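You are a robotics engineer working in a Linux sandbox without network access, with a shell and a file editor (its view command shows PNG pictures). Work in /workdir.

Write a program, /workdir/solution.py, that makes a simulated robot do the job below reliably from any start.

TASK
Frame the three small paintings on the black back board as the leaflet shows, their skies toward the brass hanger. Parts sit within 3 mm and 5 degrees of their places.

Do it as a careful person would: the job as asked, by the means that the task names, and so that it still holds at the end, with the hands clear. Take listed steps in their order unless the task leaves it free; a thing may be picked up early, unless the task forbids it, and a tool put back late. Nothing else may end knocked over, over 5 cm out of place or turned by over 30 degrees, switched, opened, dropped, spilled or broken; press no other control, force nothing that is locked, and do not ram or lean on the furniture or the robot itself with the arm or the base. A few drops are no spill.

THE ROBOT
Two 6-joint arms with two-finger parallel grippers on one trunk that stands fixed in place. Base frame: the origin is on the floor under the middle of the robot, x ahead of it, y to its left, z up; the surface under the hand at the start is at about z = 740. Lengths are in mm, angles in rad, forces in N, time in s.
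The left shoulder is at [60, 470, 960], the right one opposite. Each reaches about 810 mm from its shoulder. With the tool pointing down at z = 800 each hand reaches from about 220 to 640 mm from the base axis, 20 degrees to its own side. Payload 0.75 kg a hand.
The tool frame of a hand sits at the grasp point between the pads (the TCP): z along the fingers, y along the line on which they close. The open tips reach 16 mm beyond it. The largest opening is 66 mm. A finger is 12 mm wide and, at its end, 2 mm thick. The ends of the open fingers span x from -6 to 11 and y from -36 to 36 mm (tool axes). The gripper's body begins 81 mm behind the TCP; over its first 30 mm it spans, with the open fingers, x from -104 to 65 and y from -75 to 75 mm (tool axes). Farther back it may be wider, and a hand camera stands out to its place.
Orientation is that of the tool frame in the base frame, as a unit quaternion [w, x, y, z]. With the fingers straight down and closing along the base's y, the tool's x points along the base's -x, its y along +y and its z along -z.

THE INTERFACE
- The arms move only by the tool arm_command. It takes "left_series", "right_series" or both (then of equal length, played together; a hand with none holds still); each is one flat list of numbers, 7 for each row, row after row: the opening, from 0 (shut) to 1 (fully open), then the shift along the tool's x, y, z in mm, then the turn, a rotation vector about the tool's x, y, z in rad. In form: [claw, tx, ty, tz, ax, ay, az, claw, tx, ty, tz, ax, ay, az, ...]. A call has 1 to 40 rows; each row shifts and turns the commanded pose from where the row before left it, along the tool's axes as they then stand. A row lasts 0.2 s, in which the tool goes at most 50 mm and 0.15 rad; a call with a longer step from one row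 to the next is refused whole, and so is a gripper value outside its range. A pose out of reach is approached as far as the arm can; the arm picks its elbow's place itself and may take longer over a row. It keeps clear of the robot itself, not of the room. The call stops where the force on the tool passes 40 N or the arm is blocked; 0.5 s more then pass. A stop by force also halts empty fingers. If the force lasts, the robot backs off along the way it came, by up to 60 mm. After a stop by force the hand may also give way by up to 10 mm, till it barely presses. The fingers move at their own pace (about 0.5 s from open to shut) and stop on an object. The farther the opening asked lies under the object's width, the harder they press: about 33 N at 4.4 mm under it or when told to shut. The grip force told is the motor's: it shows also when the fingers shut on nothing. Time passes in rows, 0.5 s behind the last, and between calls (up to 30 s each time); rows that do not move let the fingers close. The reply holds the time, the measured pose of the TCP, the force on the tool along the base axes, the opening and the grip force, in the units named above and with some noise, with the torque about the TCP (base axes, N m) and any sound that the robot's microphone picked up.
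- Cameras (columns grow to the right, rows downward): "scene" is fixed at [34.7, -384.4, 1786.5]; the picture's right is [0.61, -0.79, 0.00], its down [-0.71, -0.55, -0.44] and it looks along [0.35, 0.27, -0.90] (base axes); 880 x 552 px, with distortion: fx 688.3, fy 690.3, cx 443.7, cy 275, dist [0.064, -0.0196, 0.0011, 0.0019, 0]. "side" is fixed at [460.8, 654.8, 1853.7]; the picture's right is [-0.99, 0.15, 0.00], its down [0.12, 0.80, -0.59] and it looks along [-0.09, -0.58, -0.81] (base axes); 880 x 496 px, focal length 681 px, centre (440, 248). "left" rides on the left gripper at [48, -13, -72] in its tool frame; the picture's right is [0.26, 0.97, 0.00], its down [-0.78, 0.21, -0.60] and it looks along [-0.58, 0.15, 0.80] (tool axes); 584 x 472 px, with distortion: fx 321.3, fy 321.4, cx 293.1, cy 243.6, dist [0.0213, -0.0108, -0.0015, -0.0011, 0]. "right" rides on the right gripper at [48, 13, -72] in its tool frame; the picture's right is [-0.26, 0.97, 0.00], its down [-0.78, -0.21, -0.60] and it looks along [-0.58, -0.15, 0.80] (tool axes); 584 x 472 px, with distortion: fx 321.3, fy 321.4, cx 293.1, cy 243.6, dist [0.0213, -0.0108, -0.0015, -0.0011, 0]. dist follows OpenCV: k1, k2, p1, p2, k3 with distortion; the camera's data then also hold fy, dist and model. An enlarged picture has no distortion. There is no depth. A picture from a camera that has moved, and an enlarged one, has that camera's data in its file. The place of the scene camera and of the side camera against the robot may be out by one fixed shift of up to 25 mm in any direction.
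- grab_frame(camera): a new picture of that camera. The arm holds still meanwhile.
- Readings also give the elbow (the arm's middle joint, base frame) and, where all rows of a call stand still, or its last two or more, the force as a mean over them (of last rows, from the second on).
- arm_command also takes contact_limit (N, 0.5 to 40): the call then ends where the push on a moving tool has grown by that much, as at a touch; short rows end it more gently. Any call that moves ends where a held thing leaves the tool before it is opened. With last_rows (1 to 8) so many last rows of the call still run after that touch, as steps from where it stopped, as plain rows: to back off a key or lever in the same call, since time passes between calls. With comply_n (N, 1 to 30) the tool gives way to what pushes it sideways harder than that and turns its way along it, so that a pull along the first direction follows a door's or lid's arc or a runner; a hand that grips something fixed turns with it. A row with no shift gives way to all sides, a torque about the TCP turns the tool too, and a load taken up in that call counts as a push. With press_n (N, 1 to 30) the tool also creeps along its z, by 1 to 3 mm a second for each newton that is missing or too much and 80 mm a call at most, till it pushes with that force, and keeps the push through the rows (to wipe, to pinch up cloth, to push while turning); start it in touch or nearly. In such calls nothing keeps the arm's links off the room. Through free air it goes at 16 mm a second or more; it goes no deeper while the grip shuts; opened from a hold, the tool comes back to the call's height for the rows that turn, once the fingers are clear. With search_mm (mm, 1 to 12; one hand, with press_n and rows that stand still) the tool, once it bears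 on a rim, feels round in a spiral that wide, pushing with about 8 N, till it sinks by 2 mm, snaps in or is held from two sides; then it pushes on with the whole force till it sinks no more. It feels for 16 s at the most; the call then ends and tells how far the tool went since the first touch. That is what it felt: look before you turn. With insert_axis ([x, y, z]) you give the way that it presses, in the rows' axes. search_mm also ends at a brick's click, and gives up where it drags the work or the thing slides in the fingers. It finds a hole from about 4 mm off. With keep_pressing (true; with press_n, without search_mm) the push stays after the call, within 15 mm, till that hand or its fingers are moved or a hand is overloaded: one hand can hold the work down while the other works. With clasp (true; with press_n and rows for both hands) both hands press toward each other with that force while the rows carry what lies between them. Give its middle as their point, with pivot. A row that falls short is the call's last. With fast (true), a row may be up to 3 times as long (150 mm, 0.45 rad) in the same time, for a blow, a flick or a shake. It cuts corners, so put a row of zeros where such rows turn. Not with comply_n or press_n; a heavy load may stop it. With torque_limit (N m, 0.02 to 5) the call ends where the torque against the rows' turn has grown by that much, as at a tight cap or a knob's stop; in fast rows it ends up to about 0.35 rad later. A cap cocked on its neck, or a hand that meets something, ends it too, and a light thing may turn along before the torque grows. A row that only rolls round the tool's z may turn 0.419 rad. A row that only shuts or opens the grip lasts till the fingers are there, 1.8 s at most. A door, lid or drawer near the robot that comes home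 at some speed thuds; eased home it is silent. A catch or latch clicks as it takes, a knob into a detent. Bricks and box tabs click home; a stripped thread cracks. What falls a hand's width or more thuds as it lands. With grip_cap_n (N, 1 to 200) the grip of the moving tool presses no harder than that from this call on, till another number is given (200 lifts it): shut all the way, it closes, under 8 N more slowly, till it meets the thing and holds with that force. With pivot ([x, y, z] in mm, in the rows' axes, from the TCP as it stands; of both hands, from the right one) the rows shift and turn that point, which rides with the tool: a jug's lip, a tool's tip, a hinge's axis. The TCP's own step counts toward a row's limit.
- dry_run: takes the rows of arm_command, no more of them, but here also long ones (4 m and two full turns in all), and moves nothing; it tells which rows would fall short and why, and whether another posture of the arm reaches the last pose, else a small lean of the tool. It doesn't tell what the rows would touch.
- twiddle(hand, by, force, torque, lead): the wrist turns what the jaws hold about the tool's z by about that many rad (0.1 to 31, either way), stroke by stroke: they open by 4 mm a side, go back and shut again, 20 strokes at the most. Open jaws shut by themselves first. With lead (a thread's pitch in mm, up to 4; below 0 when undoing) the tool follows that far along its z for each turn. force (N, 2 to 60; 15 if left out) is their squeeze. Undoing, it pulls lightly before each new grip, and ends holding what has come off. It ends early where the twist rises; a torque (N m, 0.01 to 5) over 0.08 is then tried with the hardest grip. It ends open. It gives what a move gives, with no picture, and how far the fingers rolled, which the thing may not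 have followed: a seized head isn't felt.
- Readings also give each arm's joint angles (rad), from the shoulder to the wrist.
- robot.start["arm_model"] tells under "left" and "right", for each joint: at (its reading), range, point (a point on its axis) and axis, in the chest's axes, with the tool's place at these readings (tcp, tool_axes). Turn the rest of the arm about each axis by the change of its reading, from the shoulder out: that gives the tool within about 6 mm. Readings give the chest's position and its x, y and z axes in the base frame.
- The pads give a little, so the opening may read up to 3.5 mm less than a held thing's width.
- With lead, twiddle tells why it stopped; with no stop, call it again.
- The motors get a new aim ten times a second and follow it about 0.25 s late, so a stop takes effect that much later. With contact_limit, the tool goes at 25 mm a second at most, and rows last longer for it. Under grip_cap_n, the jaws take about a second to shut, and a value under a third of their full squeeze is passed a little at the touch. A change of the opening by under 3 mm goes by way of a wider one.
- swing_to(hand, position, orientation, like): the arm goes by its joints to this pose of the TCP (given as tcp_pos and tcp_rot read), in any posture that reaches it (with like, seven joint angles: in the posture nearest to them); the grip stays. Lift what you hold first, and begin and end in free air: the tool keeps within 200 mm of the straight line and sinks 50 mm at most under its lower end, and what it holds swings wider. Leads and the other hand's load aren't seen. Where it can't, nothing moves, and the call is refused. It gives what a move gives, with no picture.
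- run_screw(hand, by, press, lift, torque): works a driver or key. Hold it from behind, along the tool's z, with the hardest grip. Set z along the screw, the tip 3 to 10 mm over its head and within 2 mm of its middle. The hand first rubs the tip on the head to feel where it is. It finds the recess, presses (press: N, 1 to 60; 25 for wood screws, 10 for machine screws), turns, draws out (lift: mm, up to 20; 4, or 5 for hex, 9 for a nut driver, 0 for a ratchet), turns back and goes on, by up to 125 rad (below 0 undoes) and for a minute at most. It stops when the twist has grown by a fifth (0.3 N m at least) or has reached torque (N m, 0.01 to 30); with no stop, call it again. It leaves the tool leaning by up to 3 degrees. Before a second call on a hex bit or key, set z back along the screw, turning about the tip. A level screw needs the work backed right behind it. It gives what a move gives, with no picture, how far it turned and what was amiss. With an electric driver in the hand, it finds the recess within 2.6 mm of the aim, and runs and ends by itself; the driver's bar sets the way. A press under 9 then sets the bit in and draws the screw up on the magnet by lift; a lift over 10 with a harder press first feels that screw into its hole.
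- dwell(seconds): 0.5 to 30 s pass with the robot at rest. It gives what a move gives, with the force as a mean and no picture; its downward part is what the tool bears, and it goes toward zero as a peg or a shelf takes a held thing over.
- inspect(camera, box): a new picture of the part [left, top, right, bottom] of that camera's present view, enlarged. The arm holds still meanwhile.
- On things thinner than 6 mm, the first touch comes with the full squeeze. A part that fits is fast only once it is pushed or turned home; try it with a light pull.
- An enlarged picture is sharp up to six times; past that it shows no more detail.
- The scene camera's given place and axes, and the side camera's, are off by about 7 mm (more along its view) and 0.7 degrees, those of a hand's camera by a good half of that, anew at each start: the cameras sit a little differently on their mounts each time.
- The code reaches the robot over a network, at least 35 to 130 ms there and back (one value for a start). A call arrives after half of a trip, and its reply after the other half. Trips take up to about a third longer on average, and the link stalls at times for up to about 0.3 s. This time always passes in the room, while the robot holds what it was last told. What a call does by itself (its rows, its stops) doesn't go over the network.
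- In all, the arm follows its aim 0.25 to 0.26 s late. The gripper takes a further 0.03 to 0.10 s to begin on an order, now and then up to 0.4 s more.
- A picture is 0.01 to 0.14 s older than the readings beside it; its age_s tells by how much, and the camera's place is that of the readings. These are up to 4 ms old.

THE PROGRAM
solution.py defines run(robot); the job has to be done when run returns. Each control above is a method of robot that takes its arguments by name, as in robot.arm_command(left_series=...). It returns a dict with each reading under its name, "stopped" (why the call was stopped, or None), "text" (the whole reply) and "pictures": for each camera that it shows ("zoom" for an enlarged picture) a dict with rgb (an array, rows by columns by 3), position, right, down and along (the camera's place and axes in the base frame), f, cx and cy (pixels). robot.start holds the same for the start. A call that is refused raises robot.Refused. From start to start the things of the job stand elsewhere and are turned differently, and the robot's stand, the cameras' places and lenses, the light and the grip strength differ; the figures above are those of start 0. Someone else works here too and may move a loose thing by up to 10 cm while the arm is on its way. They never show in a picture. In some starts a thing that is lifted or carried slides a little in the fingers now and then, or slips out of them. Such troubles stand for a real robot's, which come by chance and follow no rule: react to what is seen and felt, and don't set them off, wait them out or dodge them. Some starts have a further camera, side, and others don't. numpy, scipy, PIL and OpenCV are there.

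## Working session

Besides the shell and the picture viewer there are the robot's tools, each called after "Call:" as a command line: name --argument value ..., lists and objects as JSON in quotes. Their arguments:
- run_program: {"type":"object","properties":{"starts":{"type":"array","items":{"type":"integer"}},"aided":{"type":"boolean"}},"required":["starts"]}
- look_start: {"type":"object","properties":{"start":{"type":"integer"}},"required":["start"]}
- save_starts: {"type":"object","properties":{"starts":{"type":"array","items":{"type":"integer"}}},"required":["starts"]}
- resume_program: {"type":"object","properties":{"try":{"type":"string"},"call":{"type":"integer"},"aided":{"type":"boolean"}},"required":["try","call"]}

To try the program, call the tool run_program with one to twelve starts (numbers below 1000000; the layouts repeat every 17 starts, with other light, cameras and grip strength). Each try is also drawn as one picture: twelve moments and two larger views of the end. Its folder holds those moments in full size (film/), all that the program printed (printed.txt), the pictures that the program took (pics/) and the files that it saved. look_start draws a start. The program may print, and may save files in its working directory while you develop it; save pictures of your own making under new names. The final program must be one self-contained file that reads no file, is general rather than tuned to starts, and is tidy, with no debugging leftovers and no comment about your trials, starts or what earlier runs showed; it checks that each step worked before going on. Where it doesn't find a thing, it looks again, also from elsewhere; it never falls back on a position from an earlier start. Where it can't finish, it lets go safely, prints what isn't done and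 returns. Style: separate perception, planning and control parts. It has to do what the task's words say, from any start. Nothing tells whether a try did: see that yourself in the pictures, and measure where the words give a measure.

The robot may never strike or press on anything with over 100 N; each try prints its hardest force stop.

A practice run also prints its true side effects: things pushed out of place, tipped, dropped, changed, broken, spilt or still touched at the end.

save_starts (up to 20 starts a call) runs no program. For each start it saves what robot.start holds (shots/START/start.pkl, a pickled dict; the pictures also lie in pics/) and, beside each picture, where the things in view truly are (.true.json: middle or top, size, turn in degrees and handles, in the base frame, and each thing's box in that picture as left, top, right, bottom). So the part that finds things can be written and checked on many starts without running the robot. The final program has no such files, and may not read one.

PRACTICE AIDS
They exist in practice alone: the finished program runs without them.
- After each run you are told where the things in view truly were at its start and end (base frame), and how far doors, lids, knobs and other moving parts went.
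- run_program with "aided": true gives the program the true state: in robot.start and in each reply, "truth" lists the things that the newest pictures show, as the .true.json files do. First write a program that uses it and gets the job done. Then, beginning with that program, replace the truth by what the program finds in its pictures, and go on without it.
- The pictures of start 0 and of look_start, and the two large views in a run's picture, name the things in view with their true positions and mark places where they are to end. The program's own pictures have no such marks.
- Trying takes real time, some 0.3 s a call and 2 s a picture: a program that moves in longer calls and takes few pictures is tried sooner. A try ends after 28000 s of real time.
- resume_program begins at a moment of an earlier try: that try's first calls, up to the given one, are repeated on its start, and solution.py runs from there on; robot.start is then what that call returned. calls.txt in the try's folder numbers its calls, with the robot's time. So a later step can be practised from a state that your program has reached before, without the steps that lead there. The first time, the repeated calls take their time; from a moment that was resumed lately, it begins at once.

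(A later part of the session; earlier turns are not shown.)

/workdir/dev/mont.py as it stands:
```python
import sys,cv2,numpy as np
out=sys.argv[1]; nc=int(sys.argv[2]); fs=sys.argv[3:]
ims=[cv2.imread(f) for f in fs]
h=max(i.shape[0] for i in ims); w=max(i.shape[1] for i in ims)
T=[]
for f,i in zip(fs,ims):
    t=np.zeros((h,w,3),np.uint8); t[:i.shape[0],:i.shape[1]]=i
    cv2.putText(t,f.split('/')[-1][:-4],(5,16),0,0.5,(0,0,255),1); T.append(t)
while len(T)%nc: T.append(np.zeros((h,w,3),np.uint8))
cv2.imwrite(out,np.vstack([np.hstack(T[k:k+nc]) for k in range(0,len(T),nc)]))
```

```bash
cd /workdir && ls runs/028_start49 | grep -v fit_ ; cat dev/lg.sh; W=230 dev/lg.sh 028_start49 425 465
```

```text
calls.txt
film
film.png
log.txt
pics
printed.txt
snaps.pkl
solution.py
#!/bin/bash
# lg.sh RUNFOLDER FROM [TO]
awk -F'[][]' -v a=$2 -v b=${3:-99999} '$2+0>=a && $2+0<=b' /workdir/runs/$1*/log.txt | sed -e 's/  */ /g' -e 's/\[ /[/g' | cut -c1-${W:-200}
[427] mv l n33 to [317. -4. 880.] miss [0.8 -0.1 -1. ] dq [2100 1146 -941 52 -229 2610] e [1.9 5.5 -6.8 -9. 4.4 -2.6]
[428] fit left short sup 1.00 wk 1.00 n 66 lk 0.71 v 0.75 d [1.4 1.72 0.85 -0.04 -0.08 -0.39]
[428] surprise 2 sd [0.89 0.67 0.15 0.05 0.05 0.23] err [0.8 0.5 0. -0. -0. 0.3]
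[429] mv l n4 to [316. -3. 800.] miss [0.1 -1.5 1.1] dq [-1 87 111 10 -200 -3] e [-1.5 0.7 -5.3 7.5 1.2 4. ]
[430] fit left short sup 1.00 wk 1.00 n 65 lk 0.70 v 0.76 d [0.21 -0.35 0.61 -0.01 -0.1 0.05]
[430] surprise 1 sd [0.75 0.58 0.15 0.05 0.05 0.16] err [1. 0.3 0. -0. -0. 0.3]
[431] mv l n2 to [316. -2. 784.] miss [1.3 -0.1 0.2] dq [0 24 14 -7 -34 -5] e [-1.2 -1.4 2.1 -2.6 -5.7 -2.1]
[442] creep True 11 z 761.0 1.3,-0.1,23.2/2 1.4,0.0,20.9/2 0.8,1.0,17.7/3 0.1,2.5,13.1/3 -0.3,3.4,9.7/3 0.7,1.2,9.7/3 -0.7,-0.8,8.1/3 0.0,-2.0,7.6/2 -0.1,-1.6,5.9/4 -0.2,-1.3,4.8/4 -0.8,0.2,1.7/2 -0.9,0.3,0.5/3
[444] fit left short* sup 0.96 wk 0.96 n 79 lk 0.75 v 0.67 d [0.45 0.22 -0.31 -0.22 -0.32 0.21]
[444] surprise 1 sd [0.49 0.3 0.31 0.85 0.25 0.11] err [0.8 0.2 -0.1 -0.6 -0.3 0.2]
[445] mv l n3 to [315. -2. 816.] miss [-0.8 0.9 -2.6] dq [-4 -91 -23 12 115 -9] e [1.1 2.1 5.2 -1.4 -3.5 3.3]
[448] mv l n71 to [487. 114. 816.] miss [-3.1 -1.1 -1.3] dq [-379 72 -148 -4 69 -5344] e [1.8 1.2 2.2 9.9 4.2 2.3]
[449] mv l n2 to [487. 114. 842.] miss [0.6 1.1 -1.9] dq [-1 -34 -29 -11 55 -2] e [-1.5 3. 0.8 -1.9 -1.8 -3.6]
[450] fit left back sup 0.97 wk 0.96 n 175 lk 0.89 v 0.26 d [1. -1.56 0.93 -0.07 0.04 -0.57]
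[450] surprise 20 sd [0.39 0.39 0.13 0.04 0.04 0.08] err [-1.1 0. -0.2 0.1 0. 0.7]
[450] fit left short* sup 0.87 wk 0.87 n 66 lk 0.79 v 0.66 d [-0.08 -0.04 -1.06 0.11 0.14 -0.15]
[450] surprise 10 sd [0.45 0.27 0.25 0.77 0.22 0.08] err [-1.5 -1.3 1.8 -0.2 0.2 -0.2]
[451] mv l n3 to [496. 148. 808.] miss [-0.4 0.7 -1.1] dq [-58 -18 147 3 -129 -57] e [-3. -1.2 6.3 7.1 -5. -9.7]
[452] mv l n2 to [496. 148. 799.] miss [-1.8 0.1 -0.5] dq [3 15 -1 -7 -14 10] e [1.2 0.2 1.6 1.9 4.6 3.1]
[453] fit left back sup 0.92 wk 0.88 n 98 lk 0.86 v 0.14 d [0.25 -0.86 -0.65 -0.01 0.72 -0.37]
[453] surprise 17 sd [0.39 0.39 0.13 0.04 0.04 0.07] err [-1. 0.1 -0.2 0.1 0. 0.7]
[453] fit left short* sup 0.95 wk 0.95 n 83 lk 0.82 v 0.66 d [-0.08 0.02 -0.59 0.12 0.03 -0.09]
[453] surprise 4 sd [0.41 0.24 0.21 0.72 0.2 0.06] err [-1.6 -1. 2.9 0.2 -0.2 0. ]
[461] creep True 8 z 767.0 1.1,0.0,8.9/5 1.6,-0.4,7.3/6 -1.1,0.8,6.0/4 -1.1,0.8,5.7/5 -0.9,0.9,5.5/4 -0.6,0.7,4.1/4 -0.2,0.6,2.8/5 -0.2,0.6,1.6/3 -0.5,0.7,0.6/3
[462] fit left back sup 0.91 wk 0.88 n 98 lk 0.84 v 0.13 d [0.04 -0.21 -0.28 -0.12 0.46 -0.21]
[462] surprise 9 sd [0.39 0.39 0.13 0.04 0.04 0.07] err [-1. 0.1 -0.2 0.1 0.1 0.7]
[462] fit left short* sup 0.53 wk 0.10 n 45 lk 0.66 v 0.66 d [-0.03 -0.08 -0.22 0.03 -0.18 -0.25]
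[462] fit left short* sup 0.96 wk 0.96 n 88 lk 0.79 v 0.66 d [0.71 -0.01 0.02 0.25 -7.03 -0.08]
[462] surprise 722 sd [0.94 0.38 0.42 1.13 0.5 0.11] err [-0.6 -1.7 10.3 0.7 -6.1 -0.1]
[462] PRINT Setback: something is in the way of the short moulding.
[463] mv l n2 to [494. 148. 817.] miss [-2.1 -3.1 0.1] dq [20 -115 130 -61 -109 51] e [6.8 2.6 -5.8 0.4 6.6 2.1]
[464] mv l n4 to [485. 215. 817.] miss [0. -0.6 1. ] dq [-97 -136 258 -28 -115 196] e [3. -1.8 -0.1 -6.7 0.2 4.9]
[465] fit left short* sup 0.95 wk 0.95 n 79 lk 0.77 v 0.67 d [0.8 0.07 -0.36 0.05 -0.35 0.08]
[465] surprise 5 sd [0.71 0.32 0.31 0.96 0.37 0.08] err [-1.3 -0. 2.5 -0.2 0.1 -0.1]
```

View /workdir/runs/028_start49/film.png

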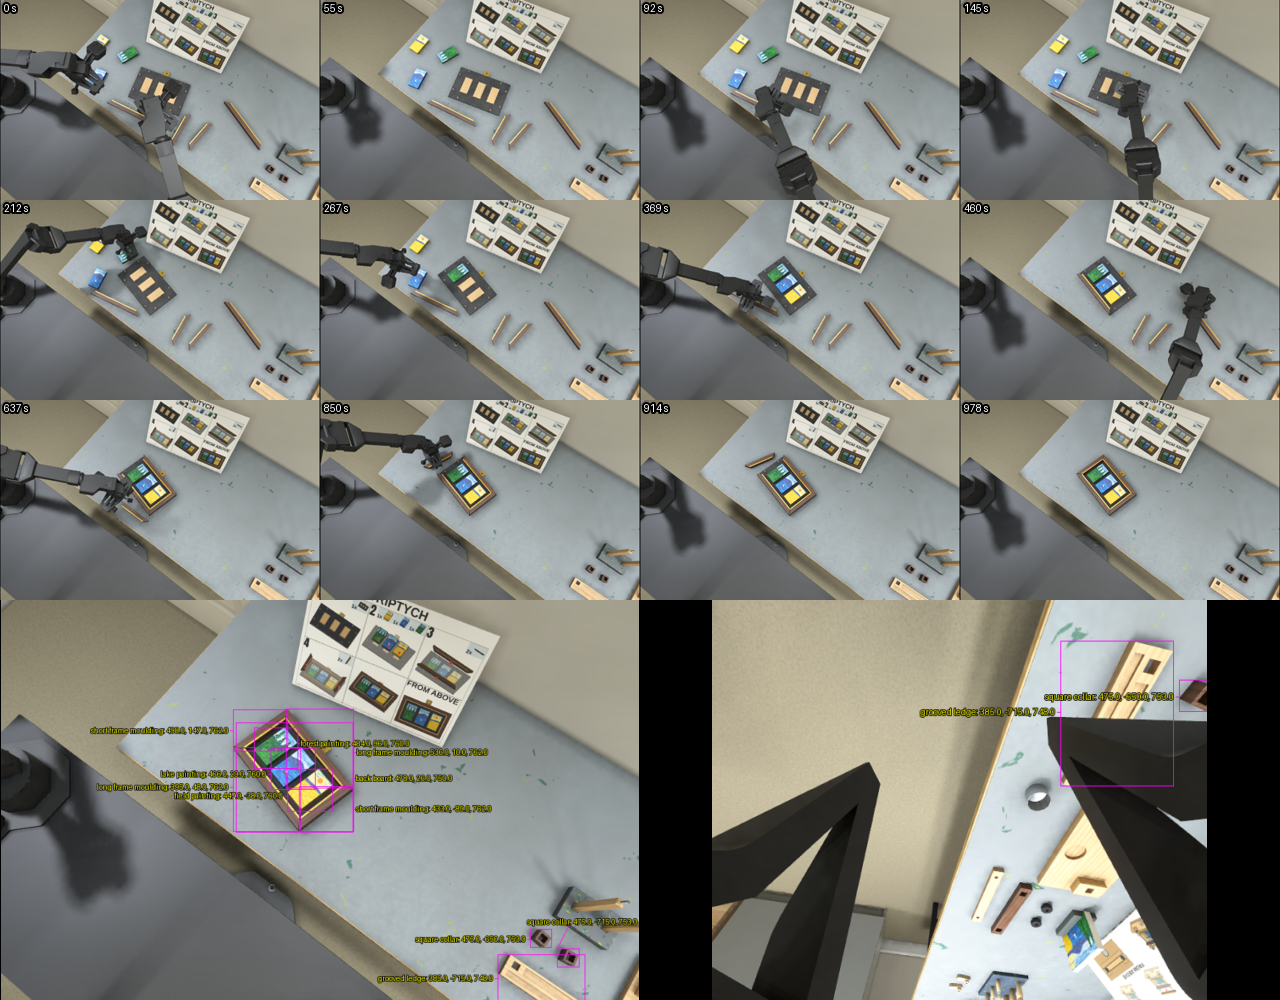

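```bash
cd /workdir && W=230 dev/lg.sh 028_start49 503 520; echo ......; W=230 dev/lg.sh 028_start49 566 580; echo ......; W=260 dev/lg.sh 028_start49 608 680 | grep -v "^\[[0-9]*\] mv"
```

```text
[503] mv l n3 to [496. 213. 815.] miss [0. 1.2 -2.1] dq [-5 -103 -9 14 104 -12] e [-1.2 5.3 -2.1 -2.6 2.6 3.5]
[504] mv l n5 to [492. 112. 815.] miss [-0.1 0.2 0.1] dq [161 200 -392 3 186 -118] e [0.7 8.7 -17.2 -2.6 18.9 -2.7]
[505] mv l n2 to [492. 112. 841.] miss [1. -0.5 -1.2] dq [0 -41 -10 1 39 4] e [0.7 0.7 2.9 -3.3 -9.9 8. ]
[506] fit left back sup 0.96 wk 0.94 n 127 lk 0.87 v 0.17 d [0.18 -0.3 0.28 0.34 0.02 -0.31]
[506] surprise 5 sd [0.37 0.36 0.13 0.04 0.04 0.07] err [-1. 0.2 -0.2 0.1 0. 0.7]
[506] fit left short* sup 0.90 wk 0.90 n 130 lk 0.67 v 0.66 d [-0.23 0.07 -0.06 0.08 -0.03 0.05]
[506] surprise 0 sd [0.46 0.22 0.25 0.59 0.19 0.07] err [-0.1 -0.9 1.2 -0. 0.4 0.2]
[507] mv l n3 to [501. 146. 806.] miss [2.1 2.3 -1.3] dq [-60 -17 149 3 -125 -70] e [-5. 4.1 -3.4 -1.9 0.1 -0.7]
[508] mv l n2 to [501. 146. 797.] miss [-2. 0.3 -2.1] dq [5 10 8 2 -19 1] e [2.5 -1.9 11.1 -2.2 -6.9 -3.4]
[509] fit left back sup 0.82 wk 0.80 n 41 lk 0.78 v 0.08 d [-0.02 -0.48 -0.92 0.13 -0.14 -0.03]
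[509] surprise 4 sd [0.37 0.36 0.13 0.04 0.04 0.07] err [-1. 0.2 -0.2 0.1 0. 0.7]
[509] fit left short* sup 0.96 wk 0.96 n 138 lk 0.79 v 0.66 d [-0.11 -0.08 0.13 -0.35 -0.12 -0. ]
[509] surprise 1 sd [0.44 0.2 0.22 0.53 0.17 0.06] err [-0.8 -1.4 1.3 -0.3 -0.1 0.3]
[517] creep True 8 z 767.0 1.9,0.5,8.4/-7 2.0,0.5,6.4/-10 1.4,0.8,6.4/-10 0.7,1.1,5.8/-10 -0.1,1.1,4.8/-10 -0.9,1.1,3.3/-11 -1.5,0.9,3.0/-9 -1.6,0.8,2.5/-9 -1.0,0.7,-0.2/-8
[518] fit left back sup 0.82 wk 0.78 n 31 lk 0.81 v 0.08 d [-0.04 0.83 0.6 0.43 0.08 -0.2 ]
[518] surprise 11 sd [0.37 0.36 0.13 0.04 0.04 0.07] err [-1. 0.2 -0.2 0.1 0. 0.7]
[518] fit left short* sup 0.61 wk 0.12 n 89 lk 0.75 v 0.66 d [0.09 -0.08 0.91 -0.29 -0.24 0.07]
[518] fit left short* sup 0.89 wk 0.85 n 120 lk 0.83 v 0.68 d [-0.2 0. 0.03 -0.07 -6.96 0.15]
[518] surprise 841 sd [1.52 0.36 0.46 0.99 0.41 0.11] err [-0.2 -1.7 9.1 -0.1 -6.6 0.2]
[518] PRINT Setback: something is in the way of the short moulding.
[519] mv l n2 to [499. 147. 815.] miss [0.7 0.6 0.2] dq [16 -130 153 -46 -130 38] e [0.7 -0.2 -0. -8. -0.7 3.4]
[520] mv l n4 to [490. 215. 815.] miss [1.9 -0.4 1.4] dq [-110 -145 274 40 -133 -244] e [-2.2 -1.3 -2.4 2.9 -4.2 -2.5]
left_tcp_pos: [507.3, 208.0, 819.9]
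......
[566] mv l n5 to [477. 116. 814.] miss [0.8 0.6 0.8] dq [168 194 -368 -1 162 298] e [0.5 -1.3 -0.4 -6.7 0. -2.5]
[567] mv l n2 to [477. 116. 840.] miss [-0. -0.1 -0.9] dq [0 -34 -22 5 57 4] e [0.5 2.3 -1.2 -1. 0.1 1.6]
[568] fit left back sup 0.96 wk 0.95 n 129 lk 0.88 v 0.17 d [-0.17 -0.52 -0. 0.28 0.11 -0.31]
[568] surprise 5 sd [0.35 0.34 0.13 0.04 0.04 0.06] err [-1.1 0.4 -0.3 0.1 0. 0.6]
[568] fit left short* sup 0.91 wk 0.91 n 133 lk 0.69 v 0.75 d [-0.22 -0.01 -0.26 0.05 0.15 0.07]
[568] surprise 1 sd [0.49 0.22 0.24 0.59 0.17 0.07] err [-1.3 -0.8 0.5 -0.1 0. -0.2]
[569] mv l n3 to [487. 151. 805.] miss [2.3 2.5 0.5] dq [-61 -7 134 1 -127 -66] e [-7. -0.3 -1. 2. 0.2 -3.4]
[570] mv l n2 to [487. 151. 796.] miss [-0.5 -1.1 0.4] dq [7 15 5 -2 -19 3] e [4.3 -2.1 2.6 -6.2 -4.1 3.8]
[571] fit left back sup 0.91 wk 0.85 n 68 lk 0.84 v 0.08 d [-0.22 0.84 -0.22 0.23 0.38 -0.08]
[571] surprise 7 sd [0.35 0.34 0.13 0.04 0.04 0.06] err [-1.1 0.4 -0.3 0.1 0.1 0.6]
[571] fit left short* sup 0.92 wk 0.93 n 141 lk 0.74 v 0.75 d [-0.14 -0.09 0.08 -0.3 -0.13 0.02]
[571] surprise 0 sd [0.47 0.2 0.21 0.53 0.15 0.06] err [-0.7 -1.2 1. -0.3 0.3 0.4]
[578] creep True 7 z 767.0 0.2,1.3,10.1/-3 1.1,1.4,8.7/-4 1.7,1.3,6.5/-4 1.9,0.8,5.4/-4 1.5,0.7,5.0/-6 1.4,0.3,3.2/-6 -0.1,0.5,2.3/-6 0.1,0.4,0.6/-6
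[579] fit left back sup 0.93 wk 0.84 n 55 lk 0.88 v 0.07 d [0.09 -0.27 0.06 0.07 0.17 -0.08]
[579] surprise 1 sd [0.35 0.34 0.13 0.04 0.04 0.06] err [-1.1 0.4 -0.3 0.1 0.1 0.6]
[579] fit left short* sup 0.64 wk 0.14 n 98 lk 0.72 v 0.75 d [-0.21 -0.42 1.26 -0.49 -0.83 0.46]
[579] fit left short* sup 0.90 wk 0.90 n 126 lk 0.84 v 0.76 d [-0.17 -0.19 -1.79 0.28 -6.57 0.6 ]
[579] surprise 1040 sd [1.74 0.36 0.48 0.96 0.37 0.11] err [-0.6 -1. 8.6 -0.1 -6.5 -0.1]
[579] PRINT Setback: something is in the way of the short moulding.
[580] mv l n2 to [485. 151. 814.] miss [-1.2 -2.5 -1.1] dq [17 -121 138 -48 -121 41] e [8.5 1.6 1.7 -11.1 -6.5 12.4]
......
[619] creep True 11 z 761.0 -1.2,1.7,22.5/-0 -2.2,1.3,19.8/0 -1.3,0.6,18.7/0 1.3,-1.7,18.3/1 1.5,-1.6,17.4/1 -1.1,-0.3,14.1/1 0.4,-1.0,14.1/2 0.4,-0.9,12.7/4 0.3,-0.3,9.9/4 0.2,0.4,6.8/5 -0.6,0.7,4.3/3 -1.3,1.5,0.4/5
[621] fit left short* sup 1.00 wk 1.00 n 131 lk 0.78 v 0.59 d [-0.31 -0.28 0.2 -1.05 -0.06 0.58]
[621] surprise 1 sd [0.46 0.27 0.31 0.71 0.25 0.1 ] err [-1.5 -1.8 0.2 -1. 0. -0.4]
[623] STOPPED stopped in row 1 (left hand): the held thing left the tool; the commanded pose is now the measured one t: 902.2
[623] PRINT Setback: the left arm was stopped: stopped in row 1 (left hand): the held thing left the tool; the commanded pose is now the measured one.
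[628] fit scene back sup 0.99 wk 0.99 n 565 lk 0.91 v 1.00 d [-0.83 0. -2.14 0.29 -0.04 0.01]
[628] surprise 11 sd [0.34 0.33 0.13 0.04 0.03 0.06] err [-0.6 1.8 -0.3 0.1 0.1 -0.4]
[628] fit scene fores sup 0.99 wk 0.98 n 76 lk 0.85 v 1.00 d [-0.23 -0.05 -0.45 0.26 -0.13 0.06]
[628] SEAT scene forest painting True shift 0.4
[628] fit scene lake sup 1.00 wk 1.00 n 79 lk 0.91 v 1.00 d [-0.06 0.48 -0.54 0.18 -0.27 -0.03]
[628] SEAT scene lake painting True shift 0.3
[628] fit scene field sup 0.95 wk 0.89 n 65 lk 0.93 v 1.00 d [-0.51 0.35 -0.02 0.49 -0.27 0.14]
[628] SEAT scene field painting True shift 0.6
[628] fit scene long sup 1.00 wk 1.00 n 88 lk 0.93 v 1.00 d [-0.1 -0.21 0.14 0.11 -0. 0.05]
[628] SEAT scene long moulding True shift 0.3
[628] fit scene long sup 1.00 wk 1.00 n 129 lk 0.89 v 1.00 d [0.28 0.43 0.34 -0.41 -0.09 -0.06]
[628] SEAT scene long moulding True shift 0.6
[628] fit scene short sup 1.00 wk 1.00 n 71 lk 0.88 v 1.00 d [0.18 0.37 0.31 -0.13 -0.11 0.38]
[628] SEAT scene short moulding True shift 0.9
[629] fit scene short sup 0.46 wk 0.09 n 143 lk 0.43 v 1.00 d [7.13 22.72 -21.81 -3.78 -0.12 1.71]
[629] fit scene short sup 0.99 wk 0.99 n 233 lk 0.92 v 1.00 d [4.3 -11.49 1.17 -0.31 0.18 1.66]
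[629] surprise 2 sd [0.41 0.37 0.15 0.05 0.05 0.12] err [-0.9 -1.1 0. -0. 0. -0.3]
[629] MOVE short moulding left lean -10 off -1 cost 4.4 place
[631] fit left short sup 1.00 wk 1.00 n 58 lk 0.92 v 0.66 d [-1.44 0.48 1.93 -0.16 0.27 -0.2 ]
[631] surprise 11 sd [0.41 0.37 0.15 0.05 0.05 0.11] err [-0.9 -1. 0.1 -0. 0. -0.3]
[633] fit left short sup 1.00 wk 1.00 n 83 lk 0.86 v 0.71 d [0.57 -0.59 0.54 -0.08 -0.33 0.16]
[633] surprise 3 sd [0.41 0.37 0.15 0.05 0.05 0.1 ] err [-0.8 -1. 0.1 -0. 0. -0.3]
[643] creep True 9 z 762.0 1.3,0.3,23.2/4 0.9,-0.1,20.4/4 -0.1,0.7,16.5/3 -2.6,2.0,12.1/3 -2.6,1.8,10.4/3 -0.7,0.8,10.0/2 -1.5,0.7,6.5/3 -0.9,0.2,4.3/3 -0.1,-0.1,1.9/2 0.4,-0.5,-0.4/2
[645] fit left short* sup 0.95 wk 0.95 n 127 lk 0.80 v 0.66 d [-0.96 -0.34 1.17 -0.87 0.17 0.22]
[645] surprise 5 sd [0.53 0.27 0.28 0.71 0.21 0.1 ] err [-1.3 -1.8 0.8 -0.7 0.2 -0.2]
[649] fit left back sup 0.96 wk 0.95 n 136 lk 0.90 v 0.18 d [-0.26 -0.27 0.58 0.34 0.08 0. ]
[649] surprise 2 sd [0.34 0.33 0.13 0.04 0.03 0.06] err [-0.7 1.8 -0.3 0.1 0.1 -0.4]
[649] fit left short* sup 0.84 wk 0.84 n 116 lk 0.66 v 0.66 d [-0.36 0.1 -0.04 0.31 0.08 0.08]
[649] surprise 1 sd [0.5 0.22 0.23 0.6 0.18 0.07] err [-1.4 -0.9 0.2 0.1 -0.2 -0.3]
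[652] fit left back sup 0.77 wk 0.76 n 41 lk 0.74 v 0.08 d [-0.22 0.02 -0.3 0.17 0.04 0.03]
[652] surprise 1 sd [0.34 0.33 0.13 0.04 0.03 0.06] err [-0.7 1.8 -0.3 0.2 0.1 -0.4]
[652] fit left short* sup 0.89 wk 0.89 n 124 lk 0.73 v 0.66 d [-0.4 -0.19 -0. -0.53 -0.03 -0.06]
[652] surprise 1 sd [0.48 0.19 0.2 0.52 0.16 0.06] err [-1.5 -1.8 1.4 -0.2 0.4 0.1]
[658] creep True 6 z 767.0 -1.5,0.5,10.6/-8 -0.6,0.4,9.5/-10 -0.3,0.5,7.6/-10 -0.4,0.6,5.7/-11 -0.8,0.5,5.0/-11 -0.4,0.4,2.5/-11 0.0,0.5,-0.4/-12
[659] fit left back sup 0.90 wk 0.88 n 40 lk 0.76 v 0.07 d [-0.25 0.05 -0.02 0.24 0.1 0.09]
[659] surprise 1 sd [0.34 0.33 0.13 0.04 0.03 0.06] err [-0.7 1.8 -0.3 0.2 0.1 -0.4]
[659] fit left short* sup 0.80 wk 0.13 n 106 lk 0.74 v 0.66 d [0.73 -0.08 -0.81 0.22 1.61 0.44]
[659] fit left short* sup 0.92 wk 0.92 n 124 lk 0.73 v 0.66 d [-1.69 0.15 0.48 0.4 5.13 -0.1 ]
[659] surprise 642 sd [1.32 0.37 0.46 1.02 0.42 0.11] err [-3.4 -1. 9.6 0.2 5.5 -0.2]
[668] creep True 9 z 751.0 -2.1,0.7,15.8/-14 1.3,0.2,13.2/-15 1.2,0.2,13.1/-15 1.3,0.2,13.0/-16 1.2,0.4,12.7/-16 1.1,0.5,12.6/-18 0.8,0.1,8.2/-18 0.3,-0.3,6.6/-14 -0.3,-0.3,3.0/-10 -0.7,-0.4,0.6/-9
[668] down 1 [-0.7 -0.42 0.58 1.25 2.32 -0.51]
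[670] fit left back sup 0.99 wk 0.98 n 53 lk 0.87 v 0.08 d [-0.37 -0.02 0.35 0.3 -0.04 0.22]
[670] surprise 1 sd [0.34 0.33 0.13 0.04 0.03 0.06] err [-0.7 1.8 -0.3 0.2 0.1 -0.4]
[670] fit left short* sup 0.91 wk 0.62 n 118 lk 0.80 v 0.68 d [-2.93 -0.22 0.5 -1.15 -2.03 0.28]
[670] surprise 26 sd [1.04 0.3 0.34 0.84 0.29 0.08] err [-5.2 -1.1 0.4 0.4 0.9 0.2]
[670] push 1.7 [-3.65 -0.38 0.56 0.46 0.73 -0.42]
[675] fit left back sup 0.95 wk 0.94 n 178 lk 0.87 v 0.26 d [-0.64 -0.8 0.34 -0.02 0.29 -0.09]
[675] surprise 3 sd [0.34 0.33 0.12 0.04 0.03 0.06] err [-0.7 1.7 -0.3 0.2 0.1 -0.4]
[675] fit left short sup 1.00 wk 0.91 n 65 lk 0.94 v 0.66 d [0. -0.31 2.37 -0.29 -0.08 -0.21]
[675] SEAT left short moulding True shift 0.5
[680] fit scene back sup 0.99 wk 0.99 n 601 lk 0.92 v 1.00 d [-0.26 -0.24 -0.49 0.03 -0.11 0. ]
[680] surprise 6 sd [0.34 0.33 0.12 0.04 0.03 0.06] err [-0.7 1.7 -0.3 0.2 0.1 -0.4]
[680] fit scene fores sup 0.99 wk 0.98 n 76 lk 0.85 v 1.00 d [-0.15 -0.07 -0.37 0.32 -0.1 0.04]
[680] SEAT scene forest painting True shift 0.4
[680] fit scene lake sup 1.00 wk 1.00 n 79 lk 0.91 v 1.00 d [0.02 0.44 -0.53 0.16 -0.24 -0.05]
[680] SEAT scene lake painting True shift 0.3
[680] fit scene field sup 0.95 wk 0.89 n 65 lk 0.93 v 1.00 d [-0.44 0.32 -0.02 0.47 -0.28 0.12]
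[680] SEAT scene field painting True shift 0.6
[680] fit scene long sup 1.00 wk 1.00 n 133 lk 0.91 v 1.00 d [-0.02 -1. 0.11 -1.82 -0.01 0.15]
[680] SEAT scene long moulding True shift 1.1
[680] fit scene long sup 1.00 wk 1.00 n 124 lk 0.90 v 1.00 d [-0.03 0.2 0.16 -0.37 0.01 0.01]
[680] SEAT scene long moulding True shift 0.3
[680] fit scene short sup 1.00 wk 1.00 n 79 lk 0.89 v 1.00 d [0.04 0.2 0.21 -0.05 -0.06 0.16]
[680] SEAT scene short moulding True shift 0.4
[680] fit scene short sup 1.00 wk 1.00 n 79 lk 0.91 v 1.00 d [0.28 -0.1 0.06 -0.17 -0.19 -0.28]
[680] SEAT scene short moulding True shift 0.4
[680] PRINT The triptych is framed.
[680] real time 942.2526159286499 cpu 45.491913494
```

```bash
cd /workdir && python3 dev/mont.py /tmp/m.png 2 runs/028_start49/fit_450.jpg runs/028_start49/fit_453.jpg runs/028_start49/fit_462.jpg runs/028_start49/fit_518.jpg
```

```text
(no output)
```

View /tmp/m.png

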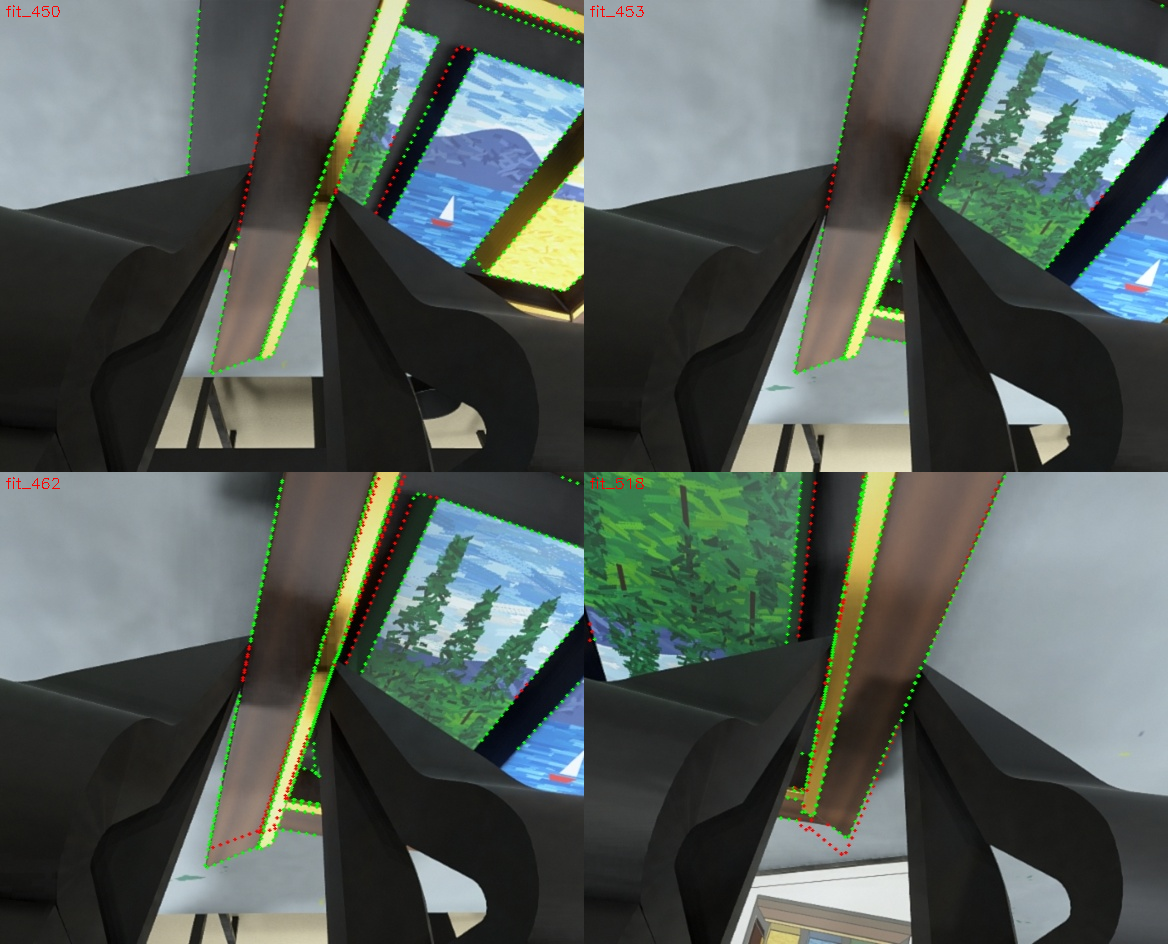

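```bash
cd /workdir && W=230 dev/lg.sh 028_start45 425 446; echo ......; W=230 dev/lg.sh 028_start50 412 426; echo ......; for r in 44 45 49; do grep -B7 STOPPED runs/028_start$r/log.txt | grep -v surprise | sed -e 's/  */ /g' | cut -c1-190; done
```

```text
[426] creep True 10 z 761.0 0.3,-0.2,22.3/-3 -0.4,-0.4,19.6/-3 -0.5,-0.3,17.5/-3 -0.4,-0.2,14.8/-4 -0.9,-0.3,12.1/-4 0.5,0.3,11.2/-4 0.2,0.5,7.3/-8 0.1,0.3,5.6/-8 1.0,0.1,3.5/-8 -0.1,-0.3,1.2/-8 -0.1,-0.2,-0.8/-8
[428] fit right long * sup 1.00 wk 1.00 n 156 lk 0.76 v 0.61 d [0.08 -0.68 -0.09 -1.29 -0.05 -0.43]
[428] surprise 1 sd [0.56 0.28 0.33 0.71 0.18 0.09] err [-1. -6.2 0.1 -0.7 -0. -0.9]
[429] mv r n3 to [456. -579. 815.] miss [0.1 1.4 1. ] dq [-6 -127 -13 15 136 -16] e [-0.1 -2.4 0.1 9.3 3.1 -6.8]
[431] mv r n50 to [463. -137. 815.] miss [1.2 -3.5 -4.8] dq [968 338 -623 -33 307 -2499] e [0.2 11.8 -4.5 -19.6 5.3 7.2]
[432] mv r n2 to [463. -137. 841.] miss [-1.3 -1.3 -2.8] dq [0 -49 -18 20 54 -8] e [0.8 -0.9 11.8 -3.1 -8.1 -3.4]
[433] fit right back sup 0.86 wk 0.86 n 161 lk 0.80 v 0.24 d [0.81 1.24 0.55 -0.48 0.05 0.24]
[433] surprise 12 sd [0.43 0.44 0.13 0.04 0.04 0.08] err [-1.6 -5.9 -0. -0. -0. -1.2]
[433] fit right long * sup 0.97 wk 0.97 n 154 lk 0.61 v 0.61 d [-0.31 0.18 0.43 -0.05 -0.28 0.04]
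[433] surprise 3 sd [0.54 0.14 0.24 0.3 0.14 0.07] err [2.7 5.8 1.2 0.1 0. -1. ]
[434] mv r n3 to [471. -102. 806.] miss [-1.4 -0.2 -0.5] dq [42 165 -202 2 36 45] e [1.4 -1.7 5. 0.2 -0.2 -4.3]
[435] mv r n2 to [471. -102. 797.] miss [3.3 1.5 1. ] dq [-1 15 1 0 -19 5] e [-1.6 3.1 -9.5 -1.1 -5.7 4.2]
[436] fit right back sup 0.76 wk 0.60 n 49 lk 0.84 v 0.13 d [1.14 1.11 0.56 0.62 -0.5 0.16]
[436] fit right back sup 0.75 wk 0.60 n 48 lk 0.85 v 0.13 d [1.27 1.22 0.69 0.8 -0.66 0.18]
[436] surprise 11 sd [0.43 0.44 0.13 0.04 0.04 0.08] err [-1.5 -5.8 -0. 0. -0. -1.2]
[436] fit right long * sup 0.94 wk 0.94 n 140 lk 0.67 v 0.61 d [-0.18 0.07 0.36 -0.09 -0.09 0.04]
[436] surprise 1 sd [0.52 0.13 0.21 0.29 0.13 0.06] err [2.3 6.1 0.8 -0.5 0.4 -0.6]
[444] creep True 8 z 767.0 -4.0,-1.5,10.8/-7 -3.1,-2.1,9.9/-8 -2.2,-0.7,9.0/-9 -1.2,0.4,7.2/-8 -1.3,0.4,6.4/-8 -0.1,0.5,4.6/-8 -0.1,0.4,4.4/-8 -0.1,-0.0,3.0/-8 -0.6,-0.3,0.4/-8
[445] fit right back sup 0.72 wk 0.54 n 44 lk 0.78 v 0.12 d [0.6 0.71 0.29 0.53 -0.46 0.14]
[445] fit right back sup 0.80 wk 0.70 n 40 lk 0.84 v 0.12 d [-1.2 -2.99 -1.44 -4.87 2.02 1.15]
[445] surprise 184 sd [2.79 1.83 9.79 3.6 2. 0.63] err [-4.4 -8.3 -6.2 -3.2 3.1 -0.4]
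[445] fit right long * sup 0.93 wk 0.93 n 140 lk 0.75 v 0.60 d [-0.31 0.04 0.24 -0.08 0.02 0.03]
[445] surprise 1 sd [0.5 0.12 0.19 0.29 0.12 0.05] err [1.8 5.8 0.2 -0.4 0.3 -0.6]
[445] PRINT Setback: something is in the way of the long moulding.
[446] mv r n2 to [473. -102. 814.] miss [-0.4 1.1 -2.5] dq [0 -34 -31 1 74 -1] e [2.4 9. -8.6 -1.5 3.6 3. ]
......
[412] mv l n3 to [487. 106. 806.] miss [2.4 1. -0.3] dq [-66 1 112 -8 -118 -70] e [-6. 0.8 -0.5 5.3 -5.7 -8.4]
[413] mv l n2 to [487. 106. 797.] miss [-2.1 -4.2 -0.6] dq [6 12 6 -5 -13 9] e [6. 2.7 -3.1 6. -3.5 -1.5]
[414] fit left back sup 0.91 wk 0.64 n 79 lk 0.83 v 0.10 d [-0.17 -0.03 0.15 0.23 -0.88 0.03]
[414] surprise 10 sd [0.47 0.46 0.14 0.04 0.04 0.08] err [5.5 -2.8 0.1 -0. -0.1 0.3]
[414] fit left short* sup 0.91 wk 0.91 n 124 lk 0.81 v 0.66 d [0.07 0.03 0.56 -0.23 -0.36 0.08]
[414] surprise 3 sd [0.43 0.12 0.23 0.28 0.21 0.07] err [1.4 5.6 1.1 0.1 -0.1 0.1]
[424] creep True 10 z 767.0 -0.4,4.7,10.1/-4 2.0,4.7,5.8/-5 2.3,3.6,5.5/-3 2.3,3.4,5.2/-3 1.9,3.1,4.2/-5 1.4,2.6,3.5/-5 0.0,1.8,3.2/-5 -0.5,1.3,3.0/-8 -0.9,1.1,2.8/-8 -0.8,0.7,2.3/-6 -1.1,0.4,0.7/-4
[425] fit left back sup 0.92 wk 0.82 n 93 lk 0.81 v 0.09 d [0.02 0.25 -0.17 0.3 -0.31 -0.1 ]
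[425] surprise 5 sd [0.47 0.46 0.14 0.04 0.04 0.08] err [5.5 -2.9 0.1 -0. -0.1 0.3]
[425] fit left short* sup 0.88 wk 0.14 n 113 lk 0.75 v 0.66 d [-0.84 0.07 1.06 -0.38 -1.87 0.16]
[425] fit left short* sup 0.94 wk 0.94 n 120 lk 0.80 v 0.66 d [0.71 0.08 0.5 0.1 -5.03 0.75]
[425] surprise 334 sd [1.55 0.41 0.59 1.05 0.52 0.13] err [2.8 5.2 6.3 -0.2 -4.8 -0.1]
[425] PRINT Setback: something is in the way of the short moulding.
[426] mv l n2 to [486. 106. 815.] miss [-3.3 -1.4 -1.8] dq [7 -114 130 -17 -97 14] e [4.2 -0.6 7.5 4.9 -2.8 -0.2]
......
[249] fit left field sup 0.98 wk 0.97 n 95 lk 0.72 v 0.98 d [-0.27 0.16 -0.09 -0.07 -0.09 0.05]
[250] mv l n2 to [650. 271. 784.] miss [-1.1 -0.7 0.6] dq [ 5 17 17 -3 -30 10] e [ 2.2 -6.3 11.2 -2.9 -6.4 9.5]
[259] creep True 9 z 761.0 -1.1,-0.7,23.6/-5 -1.8,-0.3,18.6/-3 -2.8,0.3,14.4/-2 0.2,-0.5,12.3/5 0.1,0.1,12.3/6 -0.1,0.2,10.1/6 0.0,0.2,6.9/6 -0.3,-0.1,3.8/8 -0.3,0.0,2.4/8 -1.0,0.1,-2.7/8
[261] fit left field* sup 0.94 wk 0.93 n 94 lk 0.58 v 0.80 d [ 1.77 -0.32 0.28 -0.53 -0.6 0.32]
[262] mv l n3 to [652. 271. 814.] miss [-1.2 -0.1 -1.3] dq [ 2 -75 -45 12 132 -28] e [-0.7 -4.3 12.4 4.6 -8.7 -4. ]
[263] STOPPED stopped in row 3 (left hand): the held thing left the tool; the commanded pose is now the measured one t: 428.3
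--
[316] fit right field sup 0.96 wk 0.94 n 85 lk 0.88 v 0.93 d [-0.43 -0.03 -0.81 -0.12 -0.19 -0.01]
[317] mv r n2 to [315. 72. 784.] miss [-1.6 1.6 2.4] dq [ 2 25 -2 2 -18 0] e [ 4.3 -5.8 4. -2.4 -4.9 2.1]
[329] creep True 12 z 761.0 -1.6,1.6,25.4/-3 -1.7,1.0,22.7/-3 -1.9,0.5,18.9/-2 -0.1,0.7,18.0/-1 0.9,-0.3,15.1/-2 1.6,1.1,15.0/-2 1.4,-0.1,11.5/-2 1.2,-0.4,9.5/-2 1.6,0.8,8.8/-2 0.7,0.4,7.1/-
[331] fit right field* sup 0.96 wk 0.95 n 98 lk 0.88 v 0.82 d [-0.33 0.17 -0.67 0.11 -0.38 -0.12]
[332] mv r n3 to [315. 72. 816.] miss [-1.5 -1.5 -0.8] dq [ -1 -80 -37 -4 123 11] e [ 2.9 -5.5 12.9 -5.6 -4.1 2.2]
[333] STOPPED stopped in row 3 (right hand): the held thing left the tool; the commanded pose is now the measured one t: 552.5
--
[454] fit right long sup 0.92 wk 0.92 n 105 lk 0.82 v 0.60 d [ 0.37 -0.17 1.27 -0.04 0.01 -0.05]
[455] mv r n2 to [ 575. -479. 784.] miss [-0.8 0.9 -1. ] dq [ -4 32 2 -6 -29 9] e [ 2.4 1.9 0. -2.1 2.2 7.6]
[465] creep True 10 z 761.0 -0.8,0.9,22.0/4 -1.0,0.0,18.0/5 -0.9,-0.7,15.9/4 -0.7,-0.7,13.7/4 -1.0,-0.9,10.4/4 1.7,-1.1,7.4/4 2.3,-0.7,7.2/3 2.1,-0.5,6.4/3 -0.7,0.5,3.3/5 -0.9,0.5,2.8/5 -1.7
[467] fit right long * sup 0.97 wk 0.97 n 151 lk 0.77 v 0.55 d [ 0.71 -0.59 -0.59 -0.79 -0.3 0.25]
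[468] mv r n3 to [ 574. -478. 815.] miss [ 0.3 1. -2.5] dq [ -1 -91 -29 2 128 -1] e [-0.3 7.3 -4.5 6.1 0.8 2.6]
[469] STOPPED stopped in row 1 (right hand): the held thing left the tool; the commanded pose is now the measured one t: 737.8
[247] mv l n4 to [507. 134. 800.] miss [ 2.1 -0.7 -0.1] dq [ -2 76 119 6 -206 2] e [ -1.6 5.9 -11.1 0.8 1.5 -1.6]
[248] fit left field sup 0.95 wk 0.90 n 75 lk 0.83 v 0.97 d [ 0.16 -0.35 -0.21 0.03 0.19 0.06]
[249] mv l n2 to [507. 135. 784.] miss [ 0.3 -0.8 0.6] dq [ 2 19 19 -1 -35 2] e [-0.5 1.2 -4.6 4.1 2.3 -4.3]
[258] creep True 9 z 761.0 0.3,-0.8,23.6/2 -0.1,-0.3,21.4/2 -0.5,-0.0,18.3/4 -1.1,0.6,15.1/4 0.0,-0.4,12.9/4 -0.1,-0.4,10.4/4 0.1,-0.3,7.9/4 0.1,-0.8,6.7/4 -0.8,0.1,3.5/4 -0.9,0.3,0.5/4
[260] fit left field* sup 0.91 wk 0.85 n 92 lk 0.72 v 0.90 d [-0.4 0.67 -0.04 3.17 0.42 0.37]
[261] STOPPED stopped in row 5 (left hand): the held thing left the tool; the commanded pose is now the measured one t: 473.8
[607] fit left short sup 1.00 wk 1.00 n 87 lk 0.81 v 0.66 d [ 0.61 -0.62 1.41 -0.16 -0.2 -0. ]
[608] mv l n2 to [507. 206. 784.] miss [-1.2 1.7 -0.5] dq [ 4 26 4 -7 -28 6] e [-0.7 -0. 2.1 -2.4 6. 0.5]
[619] creep True 11 z 761.0 -1.2,1.7,22.5/-0 -2.2,1.3,19.8/0 -1.3,0.6,18.7/0 1.3,-1.7,18.3/1 1.5,-1.6,17.4/1 -1.1,-0.3,14.1/1 0.4,-1.0,14.1/2 0.4,-0.9,12.7/4 0.3,-0.3,9.9/4 0.2,0.4,6.8/5 -0.
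[621] fit left short* sup 1.00 wk 1.00 n 131 lk 0.78 v 0.59 d [-0.31 -0.28 0.2 -1.05 -0.06 0.58]
[622] mv l n3 to [507. 208. 816.] miss [-0.9 -0.2 0.1] dq [ -7 -97 -17 20 112 -16] e [ 0.9 -1. 1.6 1. 1.5 4.5]
[623] STOPPED stopped in row 1 (left hand): the held thing left the tool; the commanded pose is now the measured one t: 902.2
```

```bash
cd /workdir && W=200 dev/lg.sh 028_start49 26 36; echo ....; W=200 dev/lg.sh 028_start48 94 104; cat dev/s2.py
```

```text
[26] mv r n8 to [476. -100. 916.] miss [1.9 -0.5 -1.7] dq [-89 348 -466 90 226 -619] e [-3.6 9.2 -11.2 2. 5.4 -1.6]
[27] mount right True [0.72 5.13 -1.69 0.12 -0.01 -0.19] joints [24. 4. -2. -47. -7. 55.]
[27] fit right back sup 1.00 wk 1.00 n 206 lk 0.96 v 0.74 d [-1.28 -1.48 -0.18 -0.15 0.12 0.03]
[27] surprise 3 sd [1.64 1.73 0.15 0.05 0.05 0.38] err [-2.6 -0.1 -0. -0. 0. 0.2]
[27] fit right fores sup 1.00 wk 1.00 n 37 lk 0.84 v 1.00 d [0.02 -0.03 0.12 -0.09 -0.07 -0.05]
[27] surprise 0 sd [2.32 1.81 0.15 0.05 0.05 0.39] err [2.9 -2. -0. -0. -0. 0.9]
[27] fit right field sup 1.00 wk 1.00 n 31 lk 0.84 v 1.00 d [-0.18 0.01 0.3 0.18 0.02 0.02]
[27] surprise 0 sd [3.18 1.77 0.15 0.05 0.05 0.39] err [-3. 2.7 0. 0. -0. 0.4]
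[28] mv r n15 to [393. -77. 900.] miss [-0.6 0.8 0.7] dq [231 -261 530 -274 -419 1345] e [5.8 -3.4 5.7 -14.1 -7.2 11. ]
[29] mount right True [0.73 5.38 -1.72 0.3 -0.02 -0.23] joints [22. 2. 2. -48. -13. 52.]
[29] fit right back sup 1.00 wk 1.00 n 226 lk 0.96 v 0.78 d [1.15 0.77 0.03 0.04 -0.03 0. ]
[29] surprise 2 sd [1.53 1.49 0.15 0.05 0.05 0.33] err [-2.9 0.6 -0. 0. 0. 0.2]
[29] MOVE long moulding right lean 0 off 3 cost 6.9 (array([565., -310.]), np.float64(-113.0))
[30] mv r n25 to [313. -0. 880.] miss [-1.3 -0.4 -0.5] dq [134 252 -406 231 395 1717] e [0.5 4.5 -6.4 3.6 11.9 1.2]
[31] fit right long sup 1.00 wk 1.00 n 79 lk 0.92 v 0.66 d [0.81 -0.98 1.59 -0.2 -0.18 -0.01]
[31] surprise 2 sd [1.38 1.39 0.15 0.05 0.05 0.27] err [-0.4 0.2 0. -0. 0. 0.5]
[31] fit right short sup 1.00 wk 1.00 n 52 lk 0.90 v 1.00 d [-0.25 0.13 -1.03 0.01 0.05 -0.09]
[31] surprise 1 sd [1.71 1.26 0.15 0.05 0.05 0.28] err [3.2 1.8 -0. 0. 0. 0.3]
[31] fit right short sup 1.00 wk 1.00 n 73 lk 0.92 v 0.98 d [-0.17 -0.43 0.15 0.16 0. -0.04]
[31] surprise 1 sd [1.43 1.27 0.14 0.05 0.05 0.28] err [3.4 0.8 0.1 -0. 0. 0.4]
[32] mv r n4 to [314. -2. 800.] miss [5.5 -1.8 0.1] dq [-1 95 98 -3 -204 -2] e [-8.2 -1.8 3.1 -7.1 -8.9 4.9]
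[33] fit right long sup 0.69 wk 0.15 n 73 lk 0.60 v 0.65 d [-0.59 4.24 1.33 -0.56 0.17 0.34]
[33] fit right long sup 0.69 wk 0.18 n 100 lk 0.58 v 0.65 d [-0.2 6.07 4.16 3.83 0.01 0.42]
[33] PRINT Setback: the long moulding is not where it was seen.
[35] mv r n3 to [319. -4. 855.] miss [0.6 0. -1.6] dq [0 -77 -50 0 127 -1] e [-0.1 9.8 -12.7 -2.4 11.4 6.5]
....
[97] mv l n58 to [536. 209. 880.] miss [-2.4 -0.3 -3.3] dq [1600 1068 -782 -167 -417 -2353] e [1.4 1.6 7.6 3.9 -1.7 -2. ]
[98] fit left lake sup 1.00 wk 1.00 n 66 lk 0.80 v 0.97 d [-0.32 0.73 -0.05 0.08 0.15 0.06]
[98] surprise 1 sd [1.28 1.17 0.14 0.05 0.05 0.19] err [-2. 2.7 -0. 0. -0. -0.7]
[99] mv l n4 to [536. 209. 800.] miss [3. -1. 1.2] dq [-1 111 72 -18 -186 31] e [-2.8 5.5 -15.1 5.7 4.8 -8.3]
[100] fit left lake sup 0.12 wk 0.03 n 10 lk -0.14 v 0.94 d [2.43 0.68 1.47 -0.15 0.07 0.14]
[100] fit left lake sup 0.18 wk 0.02 n 14 lk -0.13 v 0.86 d [3.1 -14.68 0.55 -0.22 -0.22 0.04]
[100] PRINT Setback: the lake painting is not where it was seen.
[102] mv l n3 to [539. 209. 855.] miss [-1.2 -1.1 -1. ] dq [0 -82 -44 10 125 -18] e [-1.3 -1.1 4.8 12.7 -4.7 -5.7]
[104] mv l n35 to [400. 257. 986.] miss [-2.8 1.3 2.6] dq [22 -521 370 107 289 2387] e [1.7 -12.6 8.4 -1.4 2.4 6.9]
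# in-hand slides seen in all logs: surprises of held parts
import glob,re
for f in sorted(glob.glob('/workdir/runs/02[2-9]*/log.txt')+glob.glob('/workdir/runs/03*/log.txt')):
    L=open(f).read().split('\n')
    for i,l in enumerate(L):
        if '*' in l and 'fit' in l and i+1<len(L) and 'surprise' in L[i+1]:
            s=float(L[i+1].split('surprise')[1].split()[0])
            if s>20: print(f.split('/')[-2],re.sub(' +',' ',l)[:130],'S',s)
        if 'STOPPED' in l: print(f.split('/')[-2],l[:100])
```

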